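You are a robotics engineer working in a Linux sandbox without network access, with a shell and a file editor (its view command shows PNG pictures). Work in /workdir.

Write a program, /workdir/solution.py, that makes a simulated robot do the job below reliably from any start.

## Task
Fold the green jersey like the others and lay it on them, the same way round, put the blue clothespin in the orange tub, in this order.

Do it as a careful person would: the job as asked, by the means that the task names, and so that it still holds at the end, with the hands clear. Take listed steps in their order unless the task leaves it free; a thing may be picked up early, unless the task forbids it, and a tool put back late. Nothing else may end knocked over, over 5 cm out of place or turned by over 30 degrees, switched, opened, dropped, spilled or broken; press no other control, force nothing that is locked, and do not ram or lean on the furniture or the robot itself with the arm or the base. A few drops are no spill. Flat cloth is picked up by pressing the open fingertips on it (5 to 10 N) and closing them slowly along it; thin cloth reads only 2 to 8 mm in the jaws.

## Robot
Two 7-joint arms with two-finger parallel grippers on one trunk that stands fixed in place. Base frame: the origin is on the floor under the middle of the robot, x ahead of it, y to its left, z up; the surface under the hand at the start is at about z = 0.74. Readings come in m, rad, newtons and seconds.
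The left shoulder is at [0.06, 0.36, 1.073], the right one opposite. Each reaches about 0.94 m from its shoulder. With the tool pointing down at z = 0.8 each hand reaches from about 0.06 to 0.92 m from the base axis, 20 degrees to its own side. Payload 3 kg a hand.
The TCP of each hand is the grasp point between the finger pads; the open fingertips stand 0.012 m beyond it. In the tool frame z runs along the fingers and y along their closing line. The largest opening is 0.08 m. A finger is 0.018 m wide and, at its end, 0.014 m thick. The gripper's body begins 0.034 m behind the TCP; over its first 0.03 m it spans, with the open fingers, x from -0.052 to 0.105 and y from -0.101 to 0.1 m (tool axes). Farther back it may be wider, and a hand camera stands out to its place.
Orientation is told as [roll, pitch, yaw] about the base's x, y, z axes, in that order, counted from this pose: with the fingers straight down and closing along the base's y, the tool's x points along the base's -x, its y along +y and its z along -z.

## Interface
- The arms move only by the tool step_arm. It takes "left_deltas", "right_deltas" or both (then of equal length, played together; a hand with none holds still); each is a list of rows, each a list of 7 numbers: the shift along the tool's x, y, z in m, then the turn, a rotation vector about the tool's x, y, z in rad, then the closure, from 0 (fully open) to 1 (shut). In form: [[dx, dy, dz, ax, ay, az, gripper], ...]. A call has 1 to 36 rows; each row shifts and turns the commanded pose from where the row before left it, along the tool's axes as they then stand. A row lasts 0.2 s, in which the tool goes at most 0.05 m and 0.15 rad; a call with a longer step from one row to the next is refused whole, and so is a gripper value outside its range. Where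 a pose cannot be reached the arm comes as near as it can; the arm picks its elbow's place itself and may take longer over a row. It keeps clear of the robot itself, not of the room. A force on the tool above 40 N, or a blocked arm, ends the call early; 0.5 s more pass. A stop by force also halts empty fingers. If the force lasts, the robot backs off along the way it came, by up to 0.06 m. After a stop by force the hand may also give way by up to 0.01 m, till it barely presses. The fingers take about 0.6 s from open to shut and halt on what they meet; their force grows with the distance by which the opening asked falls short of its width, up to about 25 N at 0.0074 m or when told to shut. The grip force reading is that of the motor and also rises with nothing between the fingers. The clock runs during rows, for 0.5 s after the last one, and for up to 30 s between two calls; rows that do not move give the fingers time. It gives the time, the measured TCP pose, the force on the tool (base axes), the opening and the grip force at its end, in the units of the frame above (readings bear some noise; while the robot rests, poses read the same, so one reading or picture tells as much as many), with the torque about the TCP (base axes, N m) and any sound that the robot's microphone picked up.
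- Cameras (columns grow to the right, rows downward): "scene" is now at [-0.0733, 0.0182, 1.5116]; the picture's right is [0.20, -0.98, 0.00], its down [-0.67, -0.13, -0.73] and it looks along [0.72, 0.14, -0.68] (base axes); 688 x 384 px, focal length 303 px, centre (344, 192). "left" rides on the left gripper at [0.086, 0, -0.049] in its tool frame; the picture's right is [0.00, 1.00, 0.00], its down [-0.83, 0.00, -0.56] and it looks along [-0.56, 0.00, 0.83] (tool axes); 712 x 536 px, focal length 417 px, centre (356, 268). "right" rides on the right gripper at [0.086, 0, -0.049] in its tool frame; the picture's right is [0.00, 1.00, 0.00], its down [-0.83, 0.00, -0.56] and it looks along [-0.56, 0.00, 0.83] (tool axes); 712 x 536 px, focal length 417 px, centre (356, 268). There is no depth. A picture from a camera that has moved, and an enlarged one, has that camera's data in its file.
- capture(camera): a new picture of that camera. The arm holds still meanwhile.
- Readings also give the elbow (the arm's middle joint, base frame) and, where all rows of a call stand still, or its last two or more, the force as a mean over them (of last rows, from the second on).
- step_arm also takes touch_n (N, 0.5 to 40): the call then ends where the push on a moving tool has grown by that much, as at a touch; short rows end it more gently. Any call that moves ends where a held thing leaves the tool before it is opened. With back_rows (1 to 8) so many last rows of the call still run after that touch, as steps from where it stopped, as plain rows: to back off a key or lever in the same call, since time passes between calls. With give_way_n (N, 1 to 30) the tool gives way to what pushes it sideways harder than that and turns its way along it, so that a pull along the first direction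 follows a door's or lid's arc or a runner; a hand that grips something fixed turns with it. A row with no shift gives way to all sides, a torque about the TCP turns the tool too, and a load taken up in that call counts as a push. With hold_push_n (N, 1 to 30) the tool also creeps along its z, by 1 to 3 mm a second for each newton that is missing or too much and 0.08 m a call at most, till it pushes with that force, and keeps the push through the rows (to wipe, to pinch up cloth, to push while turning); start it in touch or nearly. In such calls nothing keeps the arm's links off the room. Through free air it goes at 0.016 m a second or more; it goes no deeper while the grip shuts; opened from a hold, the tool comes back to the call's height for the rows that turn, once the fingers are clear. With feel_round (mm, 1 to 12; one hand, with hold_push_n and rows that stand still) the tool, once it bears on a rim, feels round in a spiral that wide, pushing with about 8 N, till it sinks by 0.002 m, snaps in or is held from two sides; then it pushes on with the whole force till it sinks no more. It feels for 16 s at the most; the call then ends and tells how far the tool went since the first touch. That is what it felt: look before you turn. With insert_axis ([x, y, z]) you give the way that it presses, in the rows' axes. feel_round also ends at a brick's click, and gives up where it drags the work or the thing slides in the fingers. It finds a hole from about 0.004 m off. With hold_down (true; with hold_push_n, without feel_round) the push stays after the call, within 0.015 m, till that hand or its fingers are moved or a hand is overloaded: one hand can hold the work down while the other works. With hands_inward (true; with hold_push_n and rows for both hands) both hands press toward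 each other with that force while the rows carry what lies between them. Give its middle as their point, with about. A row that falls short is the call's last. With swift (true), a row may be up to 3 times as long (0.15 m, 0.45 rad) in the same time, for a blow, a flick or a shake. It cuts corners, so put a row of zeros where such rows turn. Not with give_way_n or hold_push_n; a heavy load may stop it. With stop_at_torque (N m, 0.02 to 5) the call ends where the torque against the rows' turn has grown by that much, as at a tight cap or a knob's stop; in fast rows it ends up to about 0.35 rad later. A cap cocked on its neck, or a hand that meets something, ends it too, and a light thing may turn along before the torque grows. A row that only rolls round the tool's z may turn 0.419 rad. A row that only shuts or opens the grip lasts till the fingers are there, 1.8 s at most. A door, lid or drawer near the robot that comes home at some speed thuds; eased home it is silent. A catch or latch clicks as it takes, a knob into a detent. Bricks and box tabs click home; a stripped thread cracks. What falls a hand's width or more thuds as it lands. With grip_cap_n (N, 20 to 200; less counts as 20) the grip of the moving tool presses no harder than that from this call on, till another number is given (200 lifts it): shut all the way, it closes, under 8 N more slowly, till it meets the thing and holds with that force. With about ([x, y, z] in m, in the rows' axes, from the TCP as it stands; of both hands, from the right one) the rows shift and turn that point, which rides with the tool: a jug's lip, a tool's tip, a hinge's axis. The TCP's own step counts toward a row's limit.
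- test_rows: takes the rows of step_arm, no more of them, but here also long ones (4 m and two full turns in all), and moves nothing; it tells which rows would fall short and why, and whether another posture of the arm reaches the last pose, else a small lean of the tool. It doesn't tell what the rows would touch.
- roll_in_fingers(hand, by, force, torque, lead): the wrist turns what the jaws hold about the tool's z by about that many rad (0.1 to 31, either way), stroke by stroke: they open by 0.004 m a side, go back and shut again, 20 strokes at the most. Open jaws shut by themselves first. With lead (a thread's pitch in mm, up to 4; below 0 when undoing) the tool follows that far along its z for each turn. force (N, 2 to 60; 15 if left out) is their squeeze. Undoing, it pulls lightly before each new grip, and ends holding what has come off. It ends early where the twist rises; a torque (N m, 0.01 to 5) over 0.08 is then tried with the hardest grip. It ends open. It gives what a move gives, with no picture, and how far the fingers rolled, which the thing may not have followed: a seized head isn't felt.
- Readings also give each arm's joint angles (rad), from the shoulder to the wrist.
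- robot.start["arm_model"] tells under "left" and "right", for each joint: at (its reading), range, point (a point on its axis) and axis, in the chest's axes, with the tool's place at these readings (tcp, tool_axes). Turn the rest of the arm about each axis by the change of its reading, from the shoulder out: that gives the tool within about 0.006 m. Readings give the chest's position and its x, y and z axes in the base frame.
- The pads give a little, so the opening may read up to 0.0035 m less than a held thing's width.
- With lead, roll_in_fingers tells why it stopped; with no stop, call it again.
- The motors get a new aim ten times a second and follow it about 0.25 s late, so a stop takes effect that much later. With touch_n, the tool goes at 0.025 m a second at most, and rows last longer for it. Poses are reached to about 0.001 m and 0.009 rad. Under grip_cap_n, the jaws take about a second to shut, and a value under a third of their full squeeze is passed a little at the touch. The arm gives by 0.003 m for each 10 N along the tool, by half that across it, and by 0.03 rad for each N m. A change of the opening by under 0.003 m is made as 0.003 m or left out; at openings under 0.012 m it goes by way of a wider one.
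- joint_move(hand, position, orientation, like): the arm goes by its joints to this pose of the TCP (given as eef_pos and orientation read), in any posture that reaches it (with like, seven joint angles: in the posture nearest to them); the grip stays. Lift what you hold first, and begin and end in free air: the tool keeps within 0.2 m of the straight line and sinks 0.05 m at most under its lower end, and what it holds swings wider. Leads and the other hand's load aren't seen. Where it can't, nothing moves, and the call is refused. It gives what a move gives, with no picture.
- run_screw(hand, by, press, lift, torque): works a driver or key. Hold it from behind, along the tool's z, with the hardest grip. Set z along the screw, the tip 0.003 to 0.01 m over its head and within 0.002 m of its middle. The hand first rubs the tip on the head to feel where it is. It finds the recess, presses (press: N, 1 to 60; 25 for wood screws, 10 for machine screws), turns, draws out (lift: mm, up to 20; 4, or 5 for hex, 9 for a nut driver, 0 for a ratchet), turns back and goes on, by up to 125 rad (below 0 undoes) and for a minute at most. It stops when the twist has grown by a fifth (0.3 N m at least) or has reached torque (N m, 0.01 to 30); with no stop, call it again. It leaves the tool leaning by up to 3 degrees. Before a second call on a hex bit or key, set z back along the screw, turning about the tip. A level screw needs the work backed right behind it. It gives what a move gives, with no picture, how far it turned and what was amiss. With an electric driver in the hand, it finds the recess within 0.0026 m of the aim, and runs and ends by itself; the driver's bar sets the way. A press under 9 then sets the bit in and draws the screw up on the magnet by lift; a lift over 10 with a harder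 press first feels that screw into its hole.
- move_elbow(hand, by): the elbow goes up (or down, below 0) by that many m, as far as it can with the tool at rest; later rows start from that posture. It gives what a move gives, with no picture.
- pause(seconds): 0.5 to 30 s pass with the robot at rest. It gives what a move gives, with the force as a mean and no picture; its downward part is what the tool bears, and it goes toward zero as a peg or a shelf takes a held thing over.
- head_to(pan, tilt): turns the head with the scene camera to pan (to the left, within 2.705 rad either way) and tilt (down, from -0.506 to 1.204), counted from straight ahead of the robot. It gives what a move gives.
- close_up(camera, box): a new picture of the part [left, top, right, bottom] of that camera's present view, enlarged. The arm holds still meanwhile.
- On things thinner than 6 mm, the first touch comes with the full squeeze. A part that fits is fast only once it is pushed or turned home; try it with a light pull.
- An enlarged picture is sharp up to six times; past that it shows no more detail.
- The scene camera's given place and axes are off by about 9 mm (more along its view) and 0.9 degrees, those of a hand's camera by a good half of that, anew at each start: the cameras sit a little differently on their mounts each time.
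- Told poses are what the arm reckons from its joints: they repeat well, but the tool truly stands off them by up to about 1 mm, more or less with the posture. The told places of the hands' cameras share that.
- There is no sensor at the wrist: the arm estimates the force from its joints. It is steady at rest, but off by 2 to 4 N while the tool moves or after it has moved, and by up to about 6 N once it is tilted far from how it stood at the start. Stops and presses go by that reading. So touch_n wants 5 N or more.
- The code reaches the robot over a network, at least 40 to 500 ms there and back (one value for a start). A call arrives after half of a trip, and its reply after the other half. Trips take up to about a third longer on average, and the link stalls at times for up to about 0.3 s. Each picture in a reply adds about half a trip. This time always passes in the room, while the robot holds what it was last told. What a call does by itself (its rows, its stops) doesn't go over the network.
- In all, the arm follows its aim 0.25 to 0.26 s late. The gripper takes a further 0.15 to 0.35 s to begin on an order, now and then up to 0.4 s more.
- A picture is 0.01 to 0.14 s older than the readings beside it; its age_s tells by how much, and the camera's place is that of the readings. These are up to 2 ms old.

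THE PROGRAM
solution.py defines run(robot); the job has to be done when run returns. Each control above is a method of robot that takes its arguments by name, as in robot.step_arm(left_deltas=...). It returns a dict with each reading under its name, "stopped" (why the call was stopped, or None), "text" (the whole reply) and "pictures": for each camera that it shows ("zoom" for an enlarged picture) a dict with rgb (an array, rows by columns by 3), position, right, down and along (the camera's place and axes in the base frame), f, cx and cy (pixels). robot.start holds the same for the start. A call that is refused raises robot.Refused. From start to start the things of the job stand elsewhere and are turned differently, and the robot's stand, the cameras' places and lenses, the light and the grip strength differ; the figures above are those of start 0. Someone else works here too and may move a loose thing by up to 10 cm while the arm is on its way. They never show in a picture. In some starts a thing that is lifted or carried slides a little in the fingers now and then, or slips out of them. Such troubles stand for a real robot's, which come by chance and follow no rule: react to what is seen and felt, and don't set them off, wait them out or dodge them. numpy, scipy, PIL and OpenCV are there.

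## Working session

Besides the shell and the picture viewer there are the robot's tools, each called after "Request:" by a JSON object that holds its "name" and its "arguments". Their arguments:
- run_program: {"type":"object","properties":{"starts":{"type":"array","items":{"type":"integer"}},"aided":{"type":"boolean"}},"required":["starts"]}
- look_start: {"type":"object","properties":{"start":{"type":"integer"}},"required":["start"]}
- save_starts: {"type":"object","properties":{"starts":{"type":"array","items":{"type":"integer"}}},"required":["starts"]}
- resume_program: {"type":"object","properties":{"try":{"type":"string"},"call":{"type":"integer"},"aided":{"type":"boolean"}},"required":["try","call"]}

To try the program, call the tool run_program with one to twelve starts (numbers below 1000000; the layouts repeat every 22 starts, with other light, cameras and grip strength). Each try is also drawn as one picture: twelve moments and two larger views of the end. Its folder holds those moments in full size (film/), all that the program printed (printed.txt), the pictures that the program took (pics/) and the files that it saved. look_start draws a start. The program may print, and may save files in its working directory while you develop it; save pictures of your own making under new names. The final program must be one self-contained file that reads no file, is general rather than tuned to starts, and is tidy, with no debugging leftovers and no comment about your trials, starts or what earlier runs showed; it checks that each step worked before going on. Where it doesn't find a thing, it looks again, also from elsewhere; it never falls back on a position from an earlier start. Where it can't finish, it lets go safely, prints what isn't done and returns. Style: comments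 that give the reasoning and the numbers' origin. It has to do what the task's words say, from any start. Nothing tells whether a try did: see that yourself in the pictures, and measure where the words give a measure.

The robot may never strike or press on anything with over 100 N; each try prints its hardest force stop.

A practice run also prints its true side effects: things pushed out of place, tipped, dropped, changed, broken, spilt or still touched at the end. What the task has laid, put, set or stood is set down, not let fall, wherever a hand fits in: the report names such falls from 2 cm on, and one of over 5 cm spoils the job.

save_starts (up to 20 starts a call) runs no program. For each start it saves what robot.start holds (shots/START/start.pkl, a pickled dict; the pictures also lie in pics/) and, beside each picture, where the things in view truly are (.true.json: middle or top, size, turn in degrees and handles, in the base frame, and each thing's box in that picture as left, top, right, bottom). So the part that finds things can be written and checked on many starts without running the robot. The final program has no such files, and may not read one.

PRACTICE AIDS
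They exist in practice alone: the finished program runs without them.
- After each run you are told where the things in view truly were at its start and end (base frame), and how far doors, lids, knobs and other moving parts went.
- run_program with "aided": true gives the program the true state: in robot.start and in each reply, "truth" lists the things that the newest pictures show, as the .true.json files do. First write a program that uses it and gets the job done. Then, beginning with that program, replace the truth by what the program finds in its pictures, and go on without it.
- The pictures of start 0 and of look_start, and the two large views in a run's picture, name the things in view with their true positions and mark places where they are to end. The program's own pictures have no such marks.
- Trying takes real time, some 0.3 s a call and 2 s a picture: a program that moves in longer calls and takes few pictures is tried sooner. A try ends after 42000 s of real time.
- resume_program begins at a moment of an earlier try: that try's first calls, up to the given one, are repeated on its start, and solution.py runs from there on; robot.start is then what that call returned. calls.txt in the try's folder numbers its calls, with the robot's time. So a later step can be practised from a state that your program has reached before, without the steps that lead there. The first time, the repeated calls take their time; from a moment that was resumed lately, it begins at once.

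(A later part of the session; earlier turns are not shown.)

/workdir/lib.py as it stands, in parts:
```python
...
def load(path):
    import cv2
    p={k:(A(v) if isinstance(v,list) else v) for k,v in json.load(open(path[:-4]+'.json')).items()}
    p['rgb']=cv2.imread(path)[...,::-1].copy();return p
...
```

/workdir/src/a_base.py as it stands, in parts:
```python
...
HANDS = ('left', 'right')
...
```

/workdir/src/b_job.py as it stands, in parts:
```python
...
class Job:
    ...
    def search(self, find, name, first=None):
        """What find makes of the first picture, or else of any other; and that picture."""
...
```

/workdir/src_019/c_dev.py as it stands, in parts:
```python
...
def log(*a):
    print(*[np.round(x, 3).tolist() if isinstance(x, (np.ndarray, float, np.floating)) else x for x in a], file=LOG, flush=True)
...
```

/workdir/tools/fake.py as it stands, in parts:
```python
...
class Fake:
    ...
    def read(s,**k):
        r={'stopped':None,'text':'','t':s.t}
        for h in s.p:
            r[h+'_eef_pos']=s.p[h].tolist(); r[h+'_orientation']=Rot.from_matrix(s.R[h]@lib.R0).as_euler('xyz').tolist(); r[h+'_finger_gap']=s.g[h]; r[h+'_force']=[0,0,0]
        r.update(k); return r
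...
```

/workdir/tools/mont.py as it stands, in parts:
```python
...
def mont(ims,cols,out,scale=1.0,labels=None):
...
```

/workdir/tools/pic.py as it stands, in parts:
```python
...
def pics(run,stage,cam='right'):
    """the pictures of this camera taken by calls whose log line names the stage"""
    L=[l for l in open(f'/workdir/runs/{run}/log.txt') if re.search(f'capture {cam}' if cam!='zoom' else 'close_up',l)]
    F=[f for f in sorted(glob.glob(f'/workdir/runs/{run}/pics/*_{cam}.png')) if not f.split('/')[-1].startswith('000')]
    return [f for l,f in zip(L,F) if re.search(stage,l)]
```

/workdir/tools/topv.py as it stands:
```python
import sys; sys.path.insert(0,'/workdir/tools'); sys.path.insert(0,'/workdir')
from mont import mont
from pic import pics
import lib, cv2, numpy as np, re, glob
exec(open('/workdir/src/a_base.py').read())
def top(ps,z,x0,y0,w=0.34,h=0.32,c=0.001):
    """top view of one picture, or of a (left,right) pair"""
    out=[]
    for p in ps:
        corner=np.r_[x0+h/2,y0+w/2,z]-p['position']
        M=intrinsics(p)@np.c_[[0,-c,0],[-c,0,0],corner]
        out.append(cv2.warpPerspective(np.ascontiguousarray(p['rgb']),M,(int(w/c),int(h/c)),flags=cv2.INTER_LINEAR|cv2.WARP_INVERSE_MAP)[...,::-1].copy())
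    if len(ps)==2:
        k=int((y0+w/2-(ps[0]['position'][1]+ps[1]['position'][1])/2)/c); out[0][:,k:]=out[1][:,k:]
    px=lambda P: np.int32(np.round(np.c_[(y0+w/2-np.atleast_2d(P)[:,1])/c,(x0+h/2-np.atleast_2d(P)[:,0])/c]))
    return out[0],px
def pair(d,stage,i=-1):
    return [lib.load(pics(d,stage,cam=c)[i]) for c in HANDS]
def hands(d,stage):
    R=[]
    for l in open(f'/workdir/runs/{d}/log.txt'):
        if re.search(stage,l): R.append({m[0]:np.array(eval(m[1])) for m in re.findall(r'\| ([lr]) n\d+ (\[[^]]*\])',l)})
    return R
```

View /workdir/view/a.png

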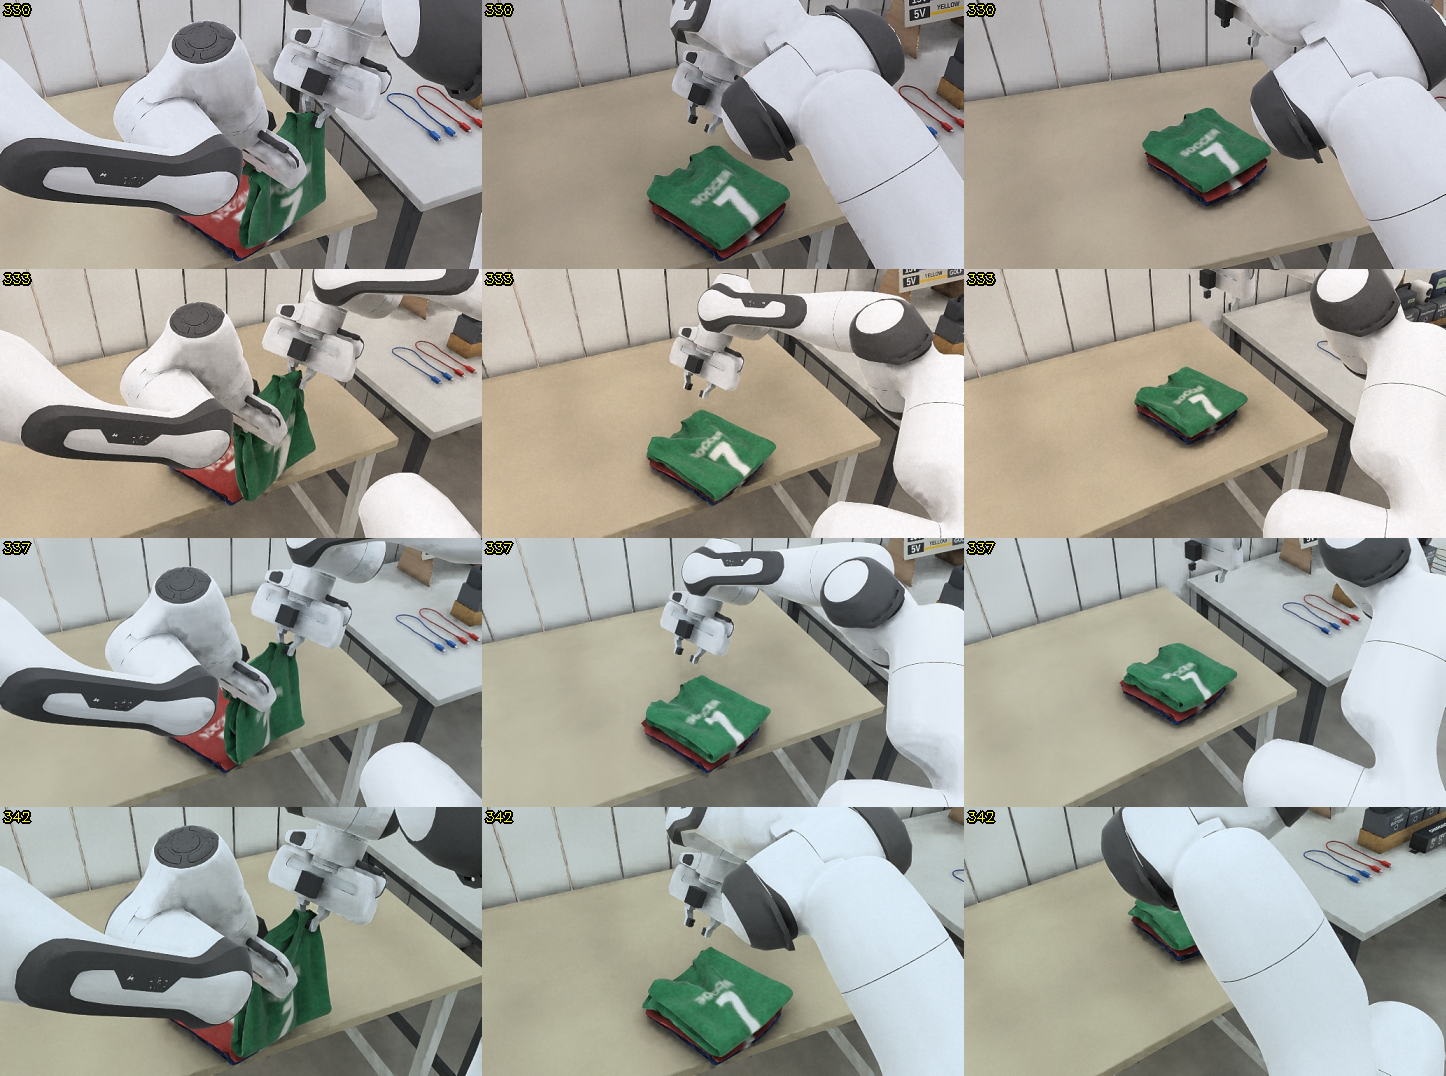

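View /workdir/view/b.png

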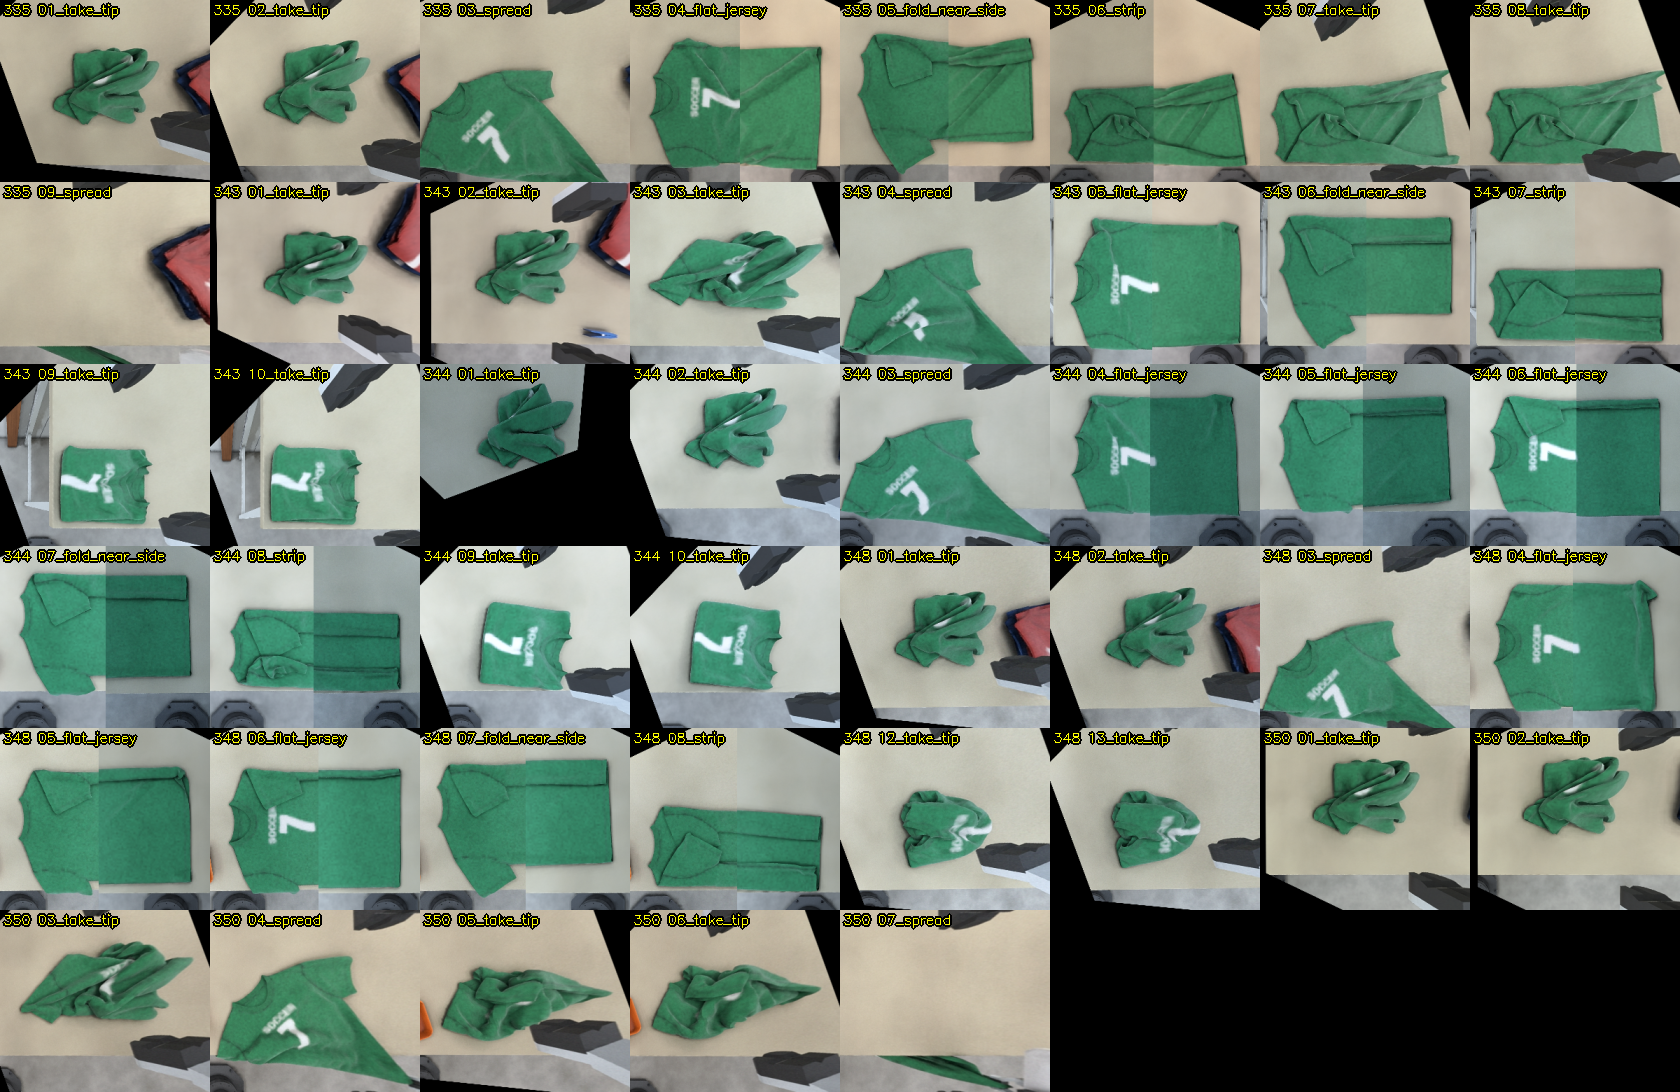

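```bash
cd /workdir; for s in 350 335; do echo == $s; awk '/SETBACK/{f=1} f' runs/022_start$s/log.txt | grep -v "capture\|close_up\|head_to\|find_" | sed 's/q\[[^]]*\]//g; s/F\[[^]]*\]//g' | cut -c1-220 | sed -n 1,32p; done; grep -B3 "shoulder is out" runs/022_start350/log.txt | cut -c1-250
```

```text
== 350
SETBACK the shoulder is out of reach
#63 lay_aside/release   real 54 t 119.5 | l n3 [0.688, 0.179, 1.1099]  gap 0.0448 
#64 lay_aside/rest   real 96 t 122.7 | l n12 [0.551, 0.4005, 1.1696]  gap 0.0802 
#65 fold_and_lay/lay_aside   real 235 t 130.5 | r n35 [0.7324, -0.2622, 0.7805]  gap 0.0015 
#66 lay_aside/release   real 41 t 132.2 | r n3 [0.7323, -0.2624, 0.8405]  gap 0.0304 
#67 views/rest   real 8 t 135.6 | l n13 [0.5496, 0.3998, 1.17]  gap 0.0802  | r n13 [0.5492, -0.4, 1.1696]  gap 0.0802 
#70 take_tip/look   real 8 t 140.3 | l n9 [0.722, 0.2556, 0.9801]  gap 0.0802 
   J {'own_corners': [[0.779, -0.062, 0.741], [0.742, -0.237, 0.742], [0.738, 0.072, 0.746], [0.723, 0.113, 0.741]], 'neck': [0.792, 0.062, 0.741], 'top_z': 0.815, 'lies_open': 0.29}
#72 take_tip/look   real 3 t 142.0 | l n3 [0.6278, 0.2143, 0.9792]  gap 0.0802 
   J {'own_corners': [[0.779, -0.062, 0.741], [0.742, -0.237, 0.742], [0.738, 0.072, 0.746], [0.723, 0.113, 0.741]], 'neck': [0.792, 0.062, 0.741], 'top_z': 0.815, 'lies_open': 0.29}
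#74 take_tip/pinch   real 29 t 144.4 | l n8 [0.6577, 0.1503, 0.7547]  gap 0.0452 
#75 take_tip/pinch   real 231 t 151.3 | l n3 [0.658, 0.1501, 0.7547]  gap 0.0068 
#77 spread/take_diagonal   real 135 t 157.2 | l n19 [0.665, 0.0361, 1.479]  gap 0.0042  | r n19 [0.6596, -0.2599, 1.0386]  gap 0.065 
   lowest [0.591, -0.022, 0.989] breadth 0.051 true [0.572, -0.022, 0.981]
#81 spread/take_diagonal   real 73 t 160.9 | l n12 [0.665, 0.0362, 1.4798]  gap 0.0042 
   lowest [0.585, 0.07, 0.976] breadth 0.071 true [0.578, 0.075, 0.971]
#85 spread/take_diagonal   real 46 t 163.6 | r n6 [0.5857, -0.0185, 1.0205]  gap 0.065 
   lowest [0.591, 0.064, 0.975] breadth 0.069 true [0.572, 0.069, 0.971]
#89 spread/take_diagonal   real 85 t 167.4 | r n4 [0.591, 0.0726, 0.993]  gap 0.0027 
#90 fold_and_lay/spread   real 79 t 170.1 | l n10 [0.7207, 0.1418, 1.1416]  gap 0.0042  | r n10 [0.7197, -0.2677, 1.1407]  gap 0.0027 
#91 fold_and_lay/spread   real 179 t 174.3 | l n18 [0.5123, 0.1714, 0.7989]  gap 0.0042  | r n18 [0.5127, -0.2951, 0.7989]  gap 0.0027 
#92 fold_and_lay/spread   real 137 t 177.4 | l n11 [0.6895, 0.1782, 1.0505]  gap 0.0802 
   J {'own_corners': [[0.633, -0.192, 0.51], [0.504, -0.314, 0.779], [0.534, -0.152, 0.478], [0.48, -0.274, 0.263]], 'neck': [0.53, -0.2, 0.355], 'top_z': 0.815, 'lies_open': 0.11}
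   match (F(0.063,-0.267 20.0), np.float64(0.0))
SETBACK the shoulder was not found
#94 lay_aside/release   real 73 t 179.3 | l n3 [0.6892, 0.178, 1.1097]  gap 0.0448 
#95 lay_aside/rest   real 92 t 182.3 | l n12 [0.5498, 0.4002, 1.1696]  gap 0.0802 
#96 fold_and_lay/lay_aside   real 313 t 190.0 | r n35 [0.7323, -0.2623, 0.7793]  gap 0.0027 
#97 lay_aside/release   real 52 t 191.6 | r n3 [0.7326, -0.2623, 0.8398]  gap 0.0296 
SETBACK the jersey did not come out neat
#98 let_go/release   real 15 t 193.2 | l n3 [0.5496, 0.4002, 1.2301]  gap 0.0448 
#99 let_go/release   real 4 t 194.7 | r n3 [0.7327, -0.2627, 0.8999]  gap 0.0445 
== 335
SETBACK the second side fold is crooked
#92 lay_aside/release   real 6 t 178.4 | l n3 [0.6345, 0.2359, 1.1106]  gap 0.045  | r n3 [0.6347, -0.2443, 1.1099]  gap 0.045 
#93 lay_aside/rest   real 8 t 181.6 | l n12 [0.5497, 0.4, 1.1696]  gap 0.0798  | r n12 [0.5501, -0.3999, 1.1701]  gap 0.08 
#94 views/rest   real 3 t 182.7 | l n2 [0.5502, 0.3996, 1.1696]  gap 0.0798  | r n2 [0.5503, -0.3998, 1.1702]  gap 0.08 
#97 take_tip/look   real 8 t 187.4 | l n9 [0.5797, 0.2876, 0.9806]  gap 0.0798 
   J {'own_corners': [[0.746, -0.23, 0.749], [0.53, -0.26, 0.749], [0.625, 0.096, 0.772], [0.59, 0.143, 0.746]], 'neck': [0.602, 0.221, 0.742], 'top_z': 0.772, 'lies_open': 0.58}
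#99 take_tip/look   real 3 t 188.7 | l n2 [0.6312, 0.2924, 0.9791]  gap 0.0798 
   J {'own_corners': [[0.746, -0.23, 0.749], [0.53, -0.26, 0.749], [0.625, 0.096, 0.772], [0.59, 0.143, 0.746]], 'neck': [0.602, 0.221, 0.742], 'top_z': 0.772, 'lies_open': 0.58}
#101 take_tip/pinch   real 27 t 191.2 | l n8 [0.6573, 0.2294, 0.7542]  gap 0.0448 
#102 take_tip/pinch   real 112 t 193.8 | l n3 [0.6574, 0.2289, 0.7541]  gap 0.0032 
#104 spread/take_diagonal   real 176 t 199.7 | l n19 [0.663, 0.0398, 1.4809]  gap 0.0031  | r n19 [0.6601, -0.2594, 1.0403]  gap 0.065 
   lowest [0.688, -0.009, 0.963] breadth 0.056 true [0.686, -0.037, 0.966]
#108 spread/take_diagonal   real 84 t 203.4 | l n12 [0.6627, 0.0396, 1.4813]  gap 0.0031 
   lowest [0.646, -0.025, 0.952] breadth 0.05 true [0.641, -0.03, 0.956]
#112 spread/take_diagonal   real 38 t 205.6 | r n4 [0.647, -0.1136, 0.9946]  gap 0.065 
   lowest [0.64, -0.026, 0.953] breadth 0.037 true [0.643, -0.032, 0.956]
#116 spread/take_diagonal   real 213 t 210.3 | r n4 [0.6396, -0.0192, 0.9715]  gap 0.0031 
#117 fold_and_lay/spread   real 170 t 213.2 | l n10 [0.7213, 0.2096, 1.14]  gap 0.003  | r n10 [0.7191, -0.2181, 1.1413]  gap 0.0031 
#118 fold_and_lay/spread   real 264 t 217.5 | l n18 [0.4525, 0.2365, 0.8009]  gap 0.003  | r n18 [0.4543, -0.2495, 0.8]  gap 0.0031 
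#119 fold_and_lay/spread   real 220 t 220.9 | l n12 [0.6901, 0.2372, 1.0498]  gap 0.0799 
   J {'own_corners': [[0.497, -0.321, 0.507], [0.455, -0.263, 0.809], [0.385, -0.342, 0.446], [0.446, -0.399, 0.285]], 'neck': [0.372, -0.287, 0.329], 'top_z': 0.818, 'lies_open': 0.1}
   match (F(-0.019,-0.245 20.0), np.float64(0.0))
SETBACK the shoulder was not found
#121 lay_aside/release   real 97 t 222.8 | l n3 [0.6903, 0.2371, 1.1103]  gap 0.0449 
#122 lay_aside/rest   real 174 t 226.1 | l n12 [0.5499, 0.3994, 1.1704]  gap 0.0799 
#123 fold_and_lay/lay_aside   real 494 t 233.7 | r n35 [0.6735, -0.1696, 0.7813]  gap 0.003 
#124 lay_aside/release   real 90 t 235.4 | r n3 [0.6741, -0.1699, 0.8416]  gap 0.03 
SETBACK the jersey did not come out neat
#125 let_go/release   real 5 t 237.0 | l n3 [0.5499, 0.3993, 1.2311]  gap 0.0449 
#126 let_go/release   real 4 t 238.7 | r n3 [0.6742, -0.1692, 0.9015]  gap 0.045 
#127 inspect/look   real 7 t 241.3 | l n10 [0.5809, 0.4654, 0.9397]  gap 0.0798 
#129 carry/take   real 4 t 242.9 | l n3 [0.5411, 0.4022, 0.8178]  gap 0.0423 
#62 fold_and_lay/spread capture left real 6 t None
   J {'own_corners': [[0.749, -0.092, 0.742], [0.53, -0.296, 0.756], [0.846, -0.184, 0.748], [0.538, 0.172, 0.663]], 'neck': [0.744, 0.083, 0.742], 'top_z': 0.798, 'lies_open': 0.59}
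   match (F(0.407,-0.239 44.6), np.float64(1.0))
SETBACK the shoulder is out of reach
```

```bash
cd /workdir; cat > /tmp/m.py <<'EOF'
exec(open('/workdir/tools/topv.py').read())
ims=[];labs=[]
for s in (335,350,343,344,348):
    P=pics(f'022_start{s}','lowest','right'); Z=pics(f'022_start{s}','lowest','zoom')
    ims+= [P[-2] if len(P)>1 else P[-1],P[-1],Z[-1]]; labs+=[str(s)]*3
    if s in (335,350): ims.append(pics(f'022_start{s}','spread','left')[-1]); labs.append('spread')
    else: ims.append(pics(f'022_start{s}','lowest','scene')[-1]); labs.append('scene')
mont(ims,4,'view/a.png',0.5,labs)
EOF
python3 /tmp/m.py
```

```text
(no output)
```

View /workdir/view/a.png

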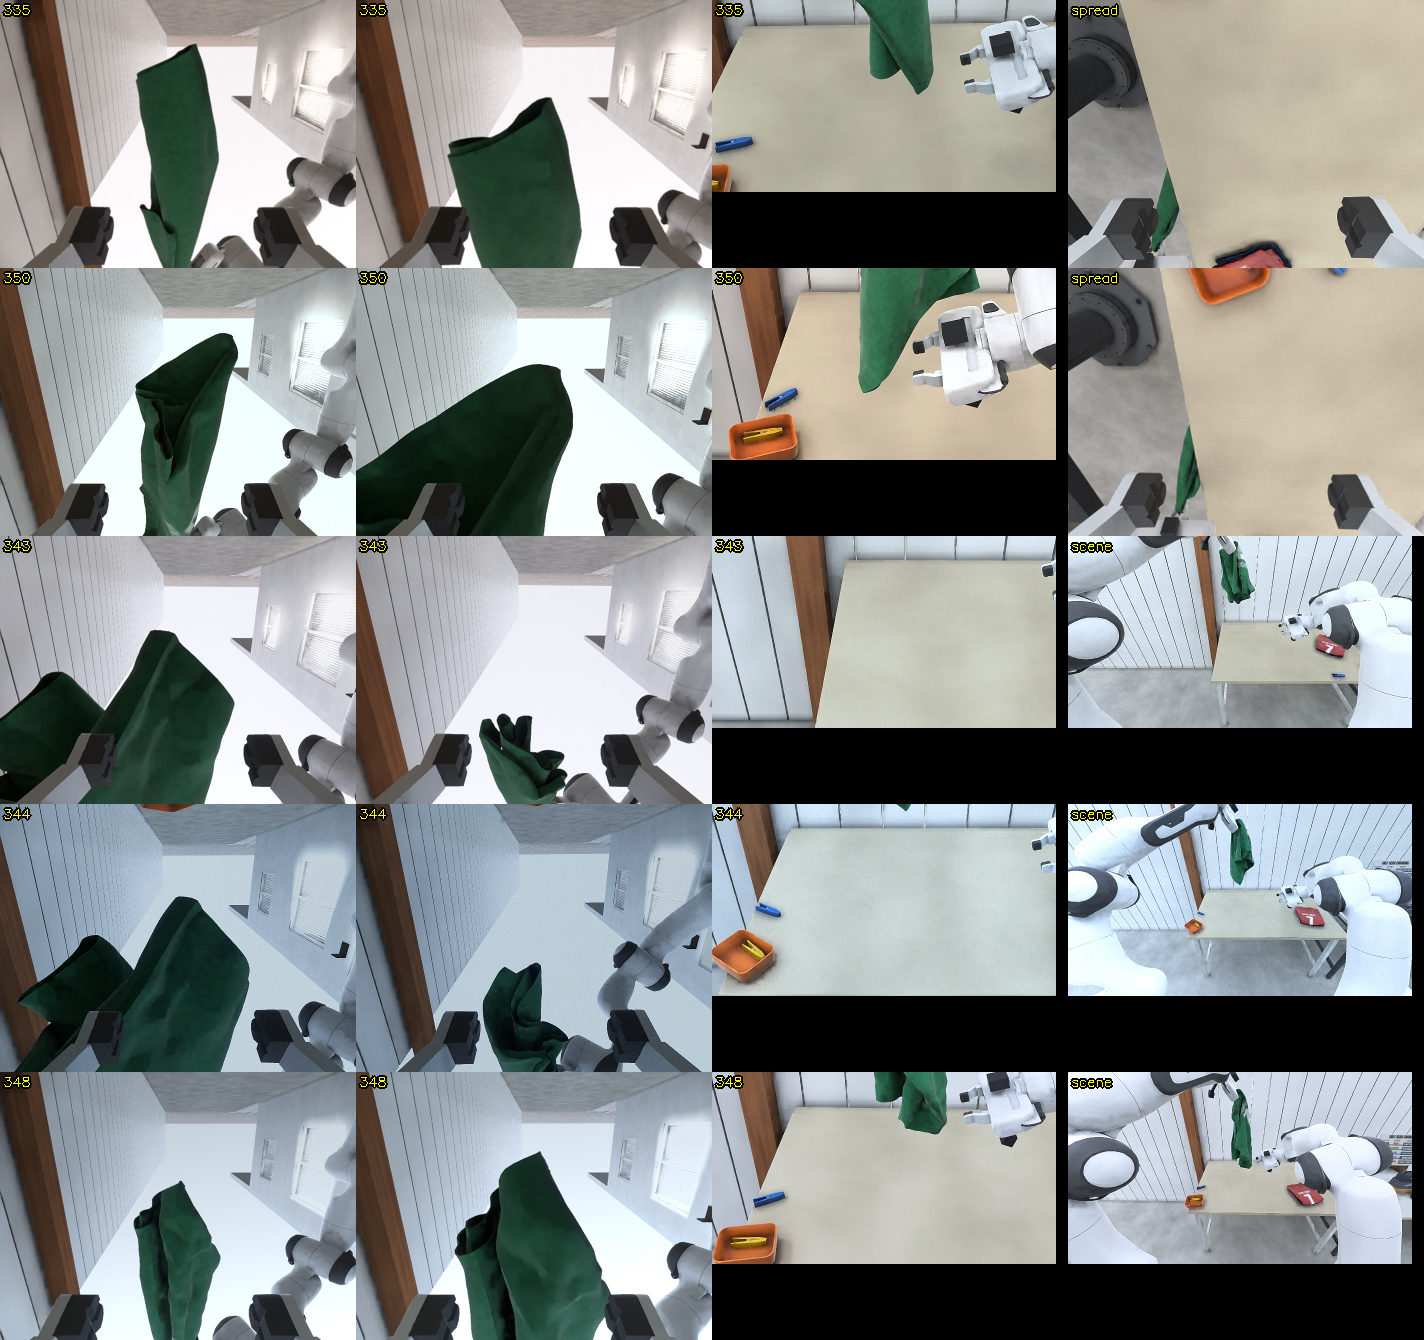

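```bash
cd /workdir; grep -h "match\|lowest \|fold_near_side\|turn_over/pinch\|take_diagonal" runs/022_start335/log.txt | grep -v capture | head -22 | sed 's/q\[[^]]*\]//g' | cut -c1-200; grep -h "find_pile\|side_view/look" runs/022_start343/log.txt | sed 's/q\[[^]]*\]//g' | cut -c1-160 | head -5; for d in runs/022_*; do echo $d $(grep -h "match" $d/log.txt | sed 's/.*float64(\(.\{3,4\}\).*/\1/' | tr '\n' ' ') $(grep -h "   lowest" $d/log.txt | head -4| sed 's/.*breadth \([0-9.]*\).*/b\1/' | tr '\n' ' '); done; cat > /tmp/m.py <<'EOF'
exec(open('/workdir/tools/topv.py').read())
ims=[];labs=[]
d='022_start335'
P=[[lib.load(f) for f in pics(d,'from_above',c)] for c in HANDS]
for i in range(3): ims.append(top([P[0][i],P[1][i]],0.745,0.69,0,0.6,0.44)[0])
ims.append(pics('022_start343','side_view','right')[0])
ims.append(pics('022_start335','lowest','right')[0]); ims.append(pics('022_start335','lowest','right')[1])
mont(ims,3,'view/a.png',0.8)
EOF
python3 /tmp/m.py
```

```text
#42 spread/take_diagonal head_to  real 41 t 66.5
#43 spread/take_diagonal   real 124 t 70.9 | l n19 [0.6654, 0.0338, 1.4804] F[-1.2, 2.1, -4.3] gap 0.0047  | r n19 [0.6603, -0.2597, 1.04] F[-0.5, 0.0, 1.4] gap 0.0655 
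   lowest [0.64, -0.015, 0.932] breadth 0.045 true [0.651, -0.013, 0.931]
#47 spread/take_diagonal   real 31 t 73.1 | r n4 [0.6382, -0.1032, 0.975] F[-1.0, 1.7, 0.1] gap 0.0655 
   lowest [0.641, -0.01, 0.933] breadth 0.044 true [0.646, -0.006, 0.932]
#51 spread/take_diagonal   real 58 t 76.6 | r n4 [0.6411, -0.0029, 0.9508] F[0.3, 0.6, 0.7] gap 0.0 
#52 spread/take_diagonal   real 36 t 78.7 | r n4 [0.6408, -0.1362, 0.9865] F[0.6, 2.6, 0.5] gap 0.065 
   lowest [0.628, -0.005, 0.929] breadth 0.043 true [0.652, -0.004, 0.928]
#56 spread/take_diagonal   real 21 t 80.8 | r n3 [0.6284, -0.0943, 0.9738] F[0.3, 1.6, 0.6] gap 0.065 
   lowest [0.645, -0.01, 0.929] breadth 0.043 true [0.646, -0.008, 0.929]
#60 spread/take_diagonal   real 56 t 85.1 | r n4 [0.6451, -0.0025, 0.9468] F[-1.0, 1.9, 0.0] gap 0.0019 
   match (F(0.340,-0.132 40.2), np.float64(0.968503937007874))
   match (F(0.667,-0.231 88.9), np.float64(0.8811475409836066))
#73 turn_over/pinch   real 24 t 118.7 | l n10 [0.5805, 0.2007, 0.7546] F[-1.5, 0.4, 7.7] gap 0.0398  | r n10 [0.5679, -0.2064, 0.7552] F[-0.4, 0.0, 9.4] gap 0.0397 
#74 turn_over/pinch   real 364 t 130.0 | l n3 [0.5817, 0.2004, 0.7547] F[-0.6, -0.4, 8.2] gap 0.0036  | r n3 [0.5681, -0.2064, 0.7552] F[-0.3, 2.7, 10.0] gap 0.005 
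#78 fold_near_side/from_above   real 6 t 142.1 | l n6 [0.6902, 0.2352, 1.0511] F[-0.5, 0.4, -1.6] gap 0.0796  | r n6 [0.6905, -0.246, 1.05] F[0.0, 0.7, -0.7] gap 0.08 
#81 fold_near_side/pinch   real 28 t 145.6 | l n11 [0.5349, 0.1189, 0.7548] F[-1.7, -0.6, 6.9] gap 0.0396  | r n11 [0.5974, -0.2238, 0.7546] F[-1.4, -0.4, 8.9] gap 0.0399 
#82 fold_near_side/pinch   real 248 t 154.0 | l n3 [0.5353, 0.1191, 0.755] F[0.4, 0.0, 7.0] gap 0.0022  | r n3 [0.5984, -0.2234, 0.7549] F[0.3, 0.2, 7.2] gap 0.0041 
#84 fold_near_side/pinch   real 47 t 157.8 | l n5 [0.5417, 0.1169, 0.7544] F[-3.2, 0.9, 13.5] gap 0.0482 
#85 fold_near_side/pinch   real 308 t 164.9 | l n3 [0.5423, 0.1168, 0.7547] F[1.1, -0.7, 11.3] gap 0.0044 
#86 fold_and_lay/fold_near_side   real 222 t 169.1 | l n18 [0.6049, 0.0831, 0.7705] F[-0.3, -1.5, 0.6] gap 0.0042  | r n18 [0.5082, -0.2496, 0.7658] F[0.6, 0.6, 0.7] gap 0.0032 
#87 fold_near_side/release   real 57 t 171.2 | l n5 [0.6399, 0.0833, 0.8302] F[-0.5, -1.4, -2.1] gap 0.0302  | r n5 [0.5429, -0.2499, 0.8249] F[0.4, 0.1, -1.9] gap 0.0302 
   find_pile F(0.864,-0.756 -29.2 0.206x0.234)
#6 side_view/look   real 8 t 9.1 | r n9 [0.7824, -0.7139, 1.0505] F[-1.1, 0.1, 0.1] gap 0.0802 
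#7 side_view/look capture right real 2 t None
   find_pile F(0.849,-0.754 -28.9 0.199x0.194)
#97 side_view/look   real 11 t 245.4 | r n18 [0.5337, 0.0424, 1.0486] F[1.0, -1.1, 0.0] gap 0.0802 
runs/022_start330 1.0) 0.95 b0.037 b0.044
runs/022_start333 0.96 0.98 b0.034 b0.046
runs/022_start335 0.96 0.88 0.0) b0.045 b0.044 b0.043 b0.043
runs/022_start337 1.0) 0.72 b0.041 b0.077
runs/022_start340 1.0) 0.97 b0.037 b0.042
runs/022_start341 1.0) 0.92 b0.041 b0.096
runs/022_start342 1.0) 0.92 b0.035 b0.081
runs/022_start343 1.0) 0.89 b0.041 b0.043
runs/022_start344 0.89 0.70 0.74 0.89 b0.04 b0.043
runs/022_start347 1.0) 0.99 b0.041 b0.082
runs/022_start348 1.0) 0.69 0.77 0.84 b0.045 b0.039 b0.048 b0.04
runs/022_start350 1.0) 0.0) b0.043 b0.043 b0.051 b0.071
```

View /workdir/view/a.png

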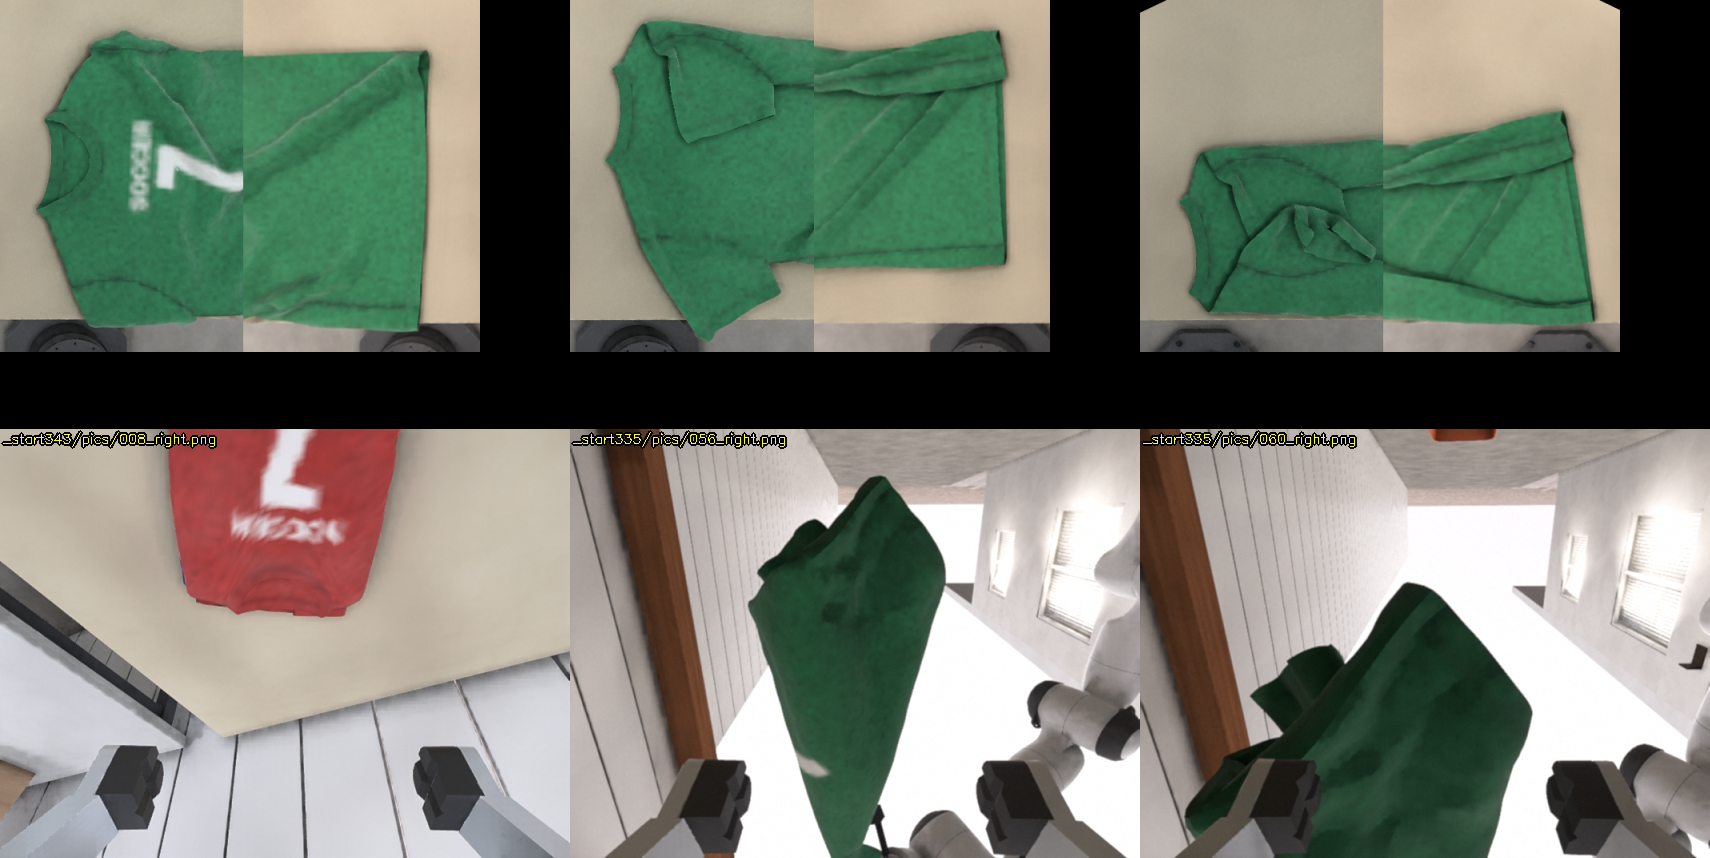

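```bash
cd /workdir; cat > /tmp/m.py <<'EOF'
exec(open('/workdir/tools/topv.py').read())
ims=[];labs=[]
for d in sorted(glob.glob('runs/019_*')+glob.glob('runs/022_*')):
    L=open(d+'/log.txt').read().split('SETBACK')[0].split('\n'); r=d[5:]
    g=[re.findall(r'gap ([0-9.]+)',l)[-1] for l in L if 'take_diagonal' in l and '| r' in l and '| l' not in l]; g=[x for x in g if float(x)<0.02]
    b=[re.search(r'breadth ([0-9.]+)',l)[1] for l in L if l.startswith('   lowest')]
    sh=[re.search(r'float64\(([0-9.]{1,4})',l)[1] for l in L if 'match' in l]
    p=[re.findall(r'gap ([0-9.]+)',l)[-1] for l in L if 'spread/pinch' in l]; p=[x for x in p if float(x)<0.02]
    print(r,g,b,sh,p)
    f=sorted(glob.glob(d+'/top*flat*'))
    if f: ims.append(f[0]); labs.append(f'{r[-3:]} {g[-1]} {b[0]} {p[-1]}')
mont(ims,6,'view/a.png',0.95,labs)
EOF
python3 /tmp/m.py
```

```text
019_start308 ['0.0023'] ['0.04', '0.043'] ['1.0', '0.64', '0.73', '0.79'] ['0.0043']
019_start309 ['0.0023'] ['0.037', '0.044'] ['0.92', '0.93'] ['0.0043']
019_start310 ['0.0023'] ['0.031', '0.043'] ['1.0', '0.99'] ['0.0046']
019_start312 ['0.0024'] ['0.037', '0.039'] ['0.97', '0.90'] ['0.0041']
019_start314 ['0.0024'] ['0.035', '0.041'] ['1.0', '0.77'] ['0.0041']
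019_start315 ['0.0', '0.0024'] ['0.031', '0.043', '0.035', '0.031'] ['1.0', '0.97'] ['0.0035']
019_start318 ['0.0023'] ['0.033', '0.042'] ['1.0', '0.98'] ['0.0042']
019_start319 ['0.0023'] ['0.039', '0.089'] ['1.0', '0.96'] ['0.0026']
019_start321 [] [] [] []Traceback (most recent call last):
  File "/tmp/m.py", line 11, in <module>
    if f: ims.append(f[0]); labs.append(f'{r[-3:]} {g[-1]} {b[0]} {p[-1]}')
                                                    ~^^^^
IndexError: list index out of range
```

View /workdir/view/a.png

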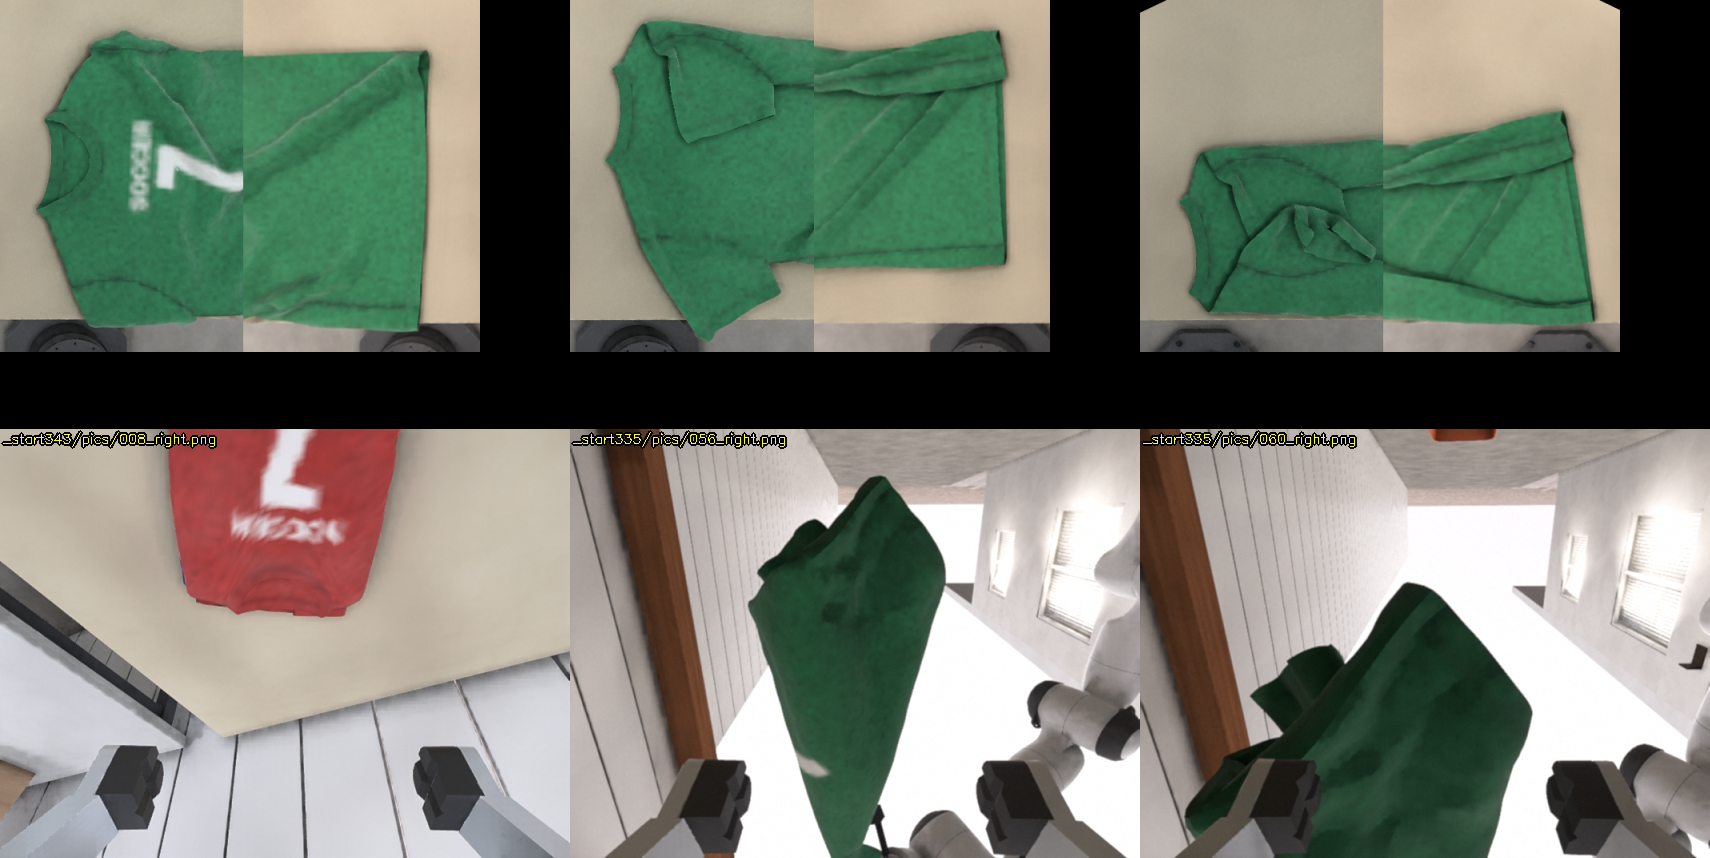

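```bash
cd /workdir; sed -i "s/.read().split('SETBACK')\[0\].split/.read().split('lay_aside')[0].split/" /tmp/m.py; python3 /tmp/m.py
```

```text
019_start308 ['0.0023'] ['0.04', '0.043'] ['1.0', '0.64', '0.73', '0.79'] ['0.0043']
019_start309 ['0.0023'] ['0.037', '0.044'] ['0.92', '0.93'] ['0.0043']
019_start310 ['0.0023'] ['0.031', '0.043'] ['1.0', '0.99'] ['0.0046']
019_start312 ['0.0024'] ['0.037', '0.039'] ['0.97', '0.90'] ['0.0041']
019_start314 ['0.0024'] ['0.035', '0.041'] ['1.0', '0.77'] ['0.0041']
019_start315 ['0.0', '0.0024'] ['0.031', '0.043', '0.035', '0.031'] ['1.0', '0.97'] ['0.0035']
019_start318 ['0.0023'] ['0.033', '0.042'] ['1.0', '0.98'] ['0.0042']
019_start319 ['0.0023'] ['0.039', '0.089'] ['1.0', '0.96'] ['0.0026']
019_start321 ['0.0035', '0.0', '0.0', '0.0018'] ['0.034', '0.031', '0.028', '0.027', '0.028', '0.027'] ['1.0', '0.75'] ['0.0026']
019_start322 ['0.0025'] ['0.037', '0.038'] ['0.0'] []
019_start324 ['0.0026'] ['0.037', '0.041'] ['1.0', '0.85'] ['0.0047']
019_start328 ['0.0031', '0.0024'] ['0.049', '0.046', '0.047'] ['0.0'] []
022_start330 ['0.0026'] ['0.037', '0.044'] ['1.0', '0.95'] ['0.0032']
022_start333 ['0.0023'] ['0.034', '0.046'] ['0.96', '0.98'] ['0.0039']
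022_start335 ['0.0', '0.0019'] ['0.045', '0.044', '0.043', '0.043'] ['0.96', '0.88'] ['0.0039']
022_start337 ['0.0023'] ['0.041', '0.077'] ['1.0', '0.72'] ['0.0047']
022_start340 ['0.0024'] ['0.037', '0.042'] ['1.0', '0.97'] ['0.0044']
022_start341 ['0.0024'] ['0.041', '0.096'] ['1.0', '0.92'] ['0.005']
022_start342 ['0.0024'] ['0.035', '0.081'] ['1.0', '0.92'] ['0.0048']
022_start343 ['0.0042', '0.0023'] ['0.041', '0.043'] ['1.0', '0.89'] ['0.0038']
022_start344 ['0.0024'] ['0.04', '0.043'] ['0.89', '0.70', '0.74', '0.89'] ['0.0048']
022_start347 ['0.0024'] ['0.041', '0.082'] ['1.0', '0.99'] ['0.0043']
022_start348 ['0.0025'] ['0.045', '0.039', '0.048'] ['1.0', '0.69', '0.77', '0.84'] ['0.004']
022_start350 ['0.0053', '0.0015'] ['0.043', '0.043'] ['1.0'] []
```

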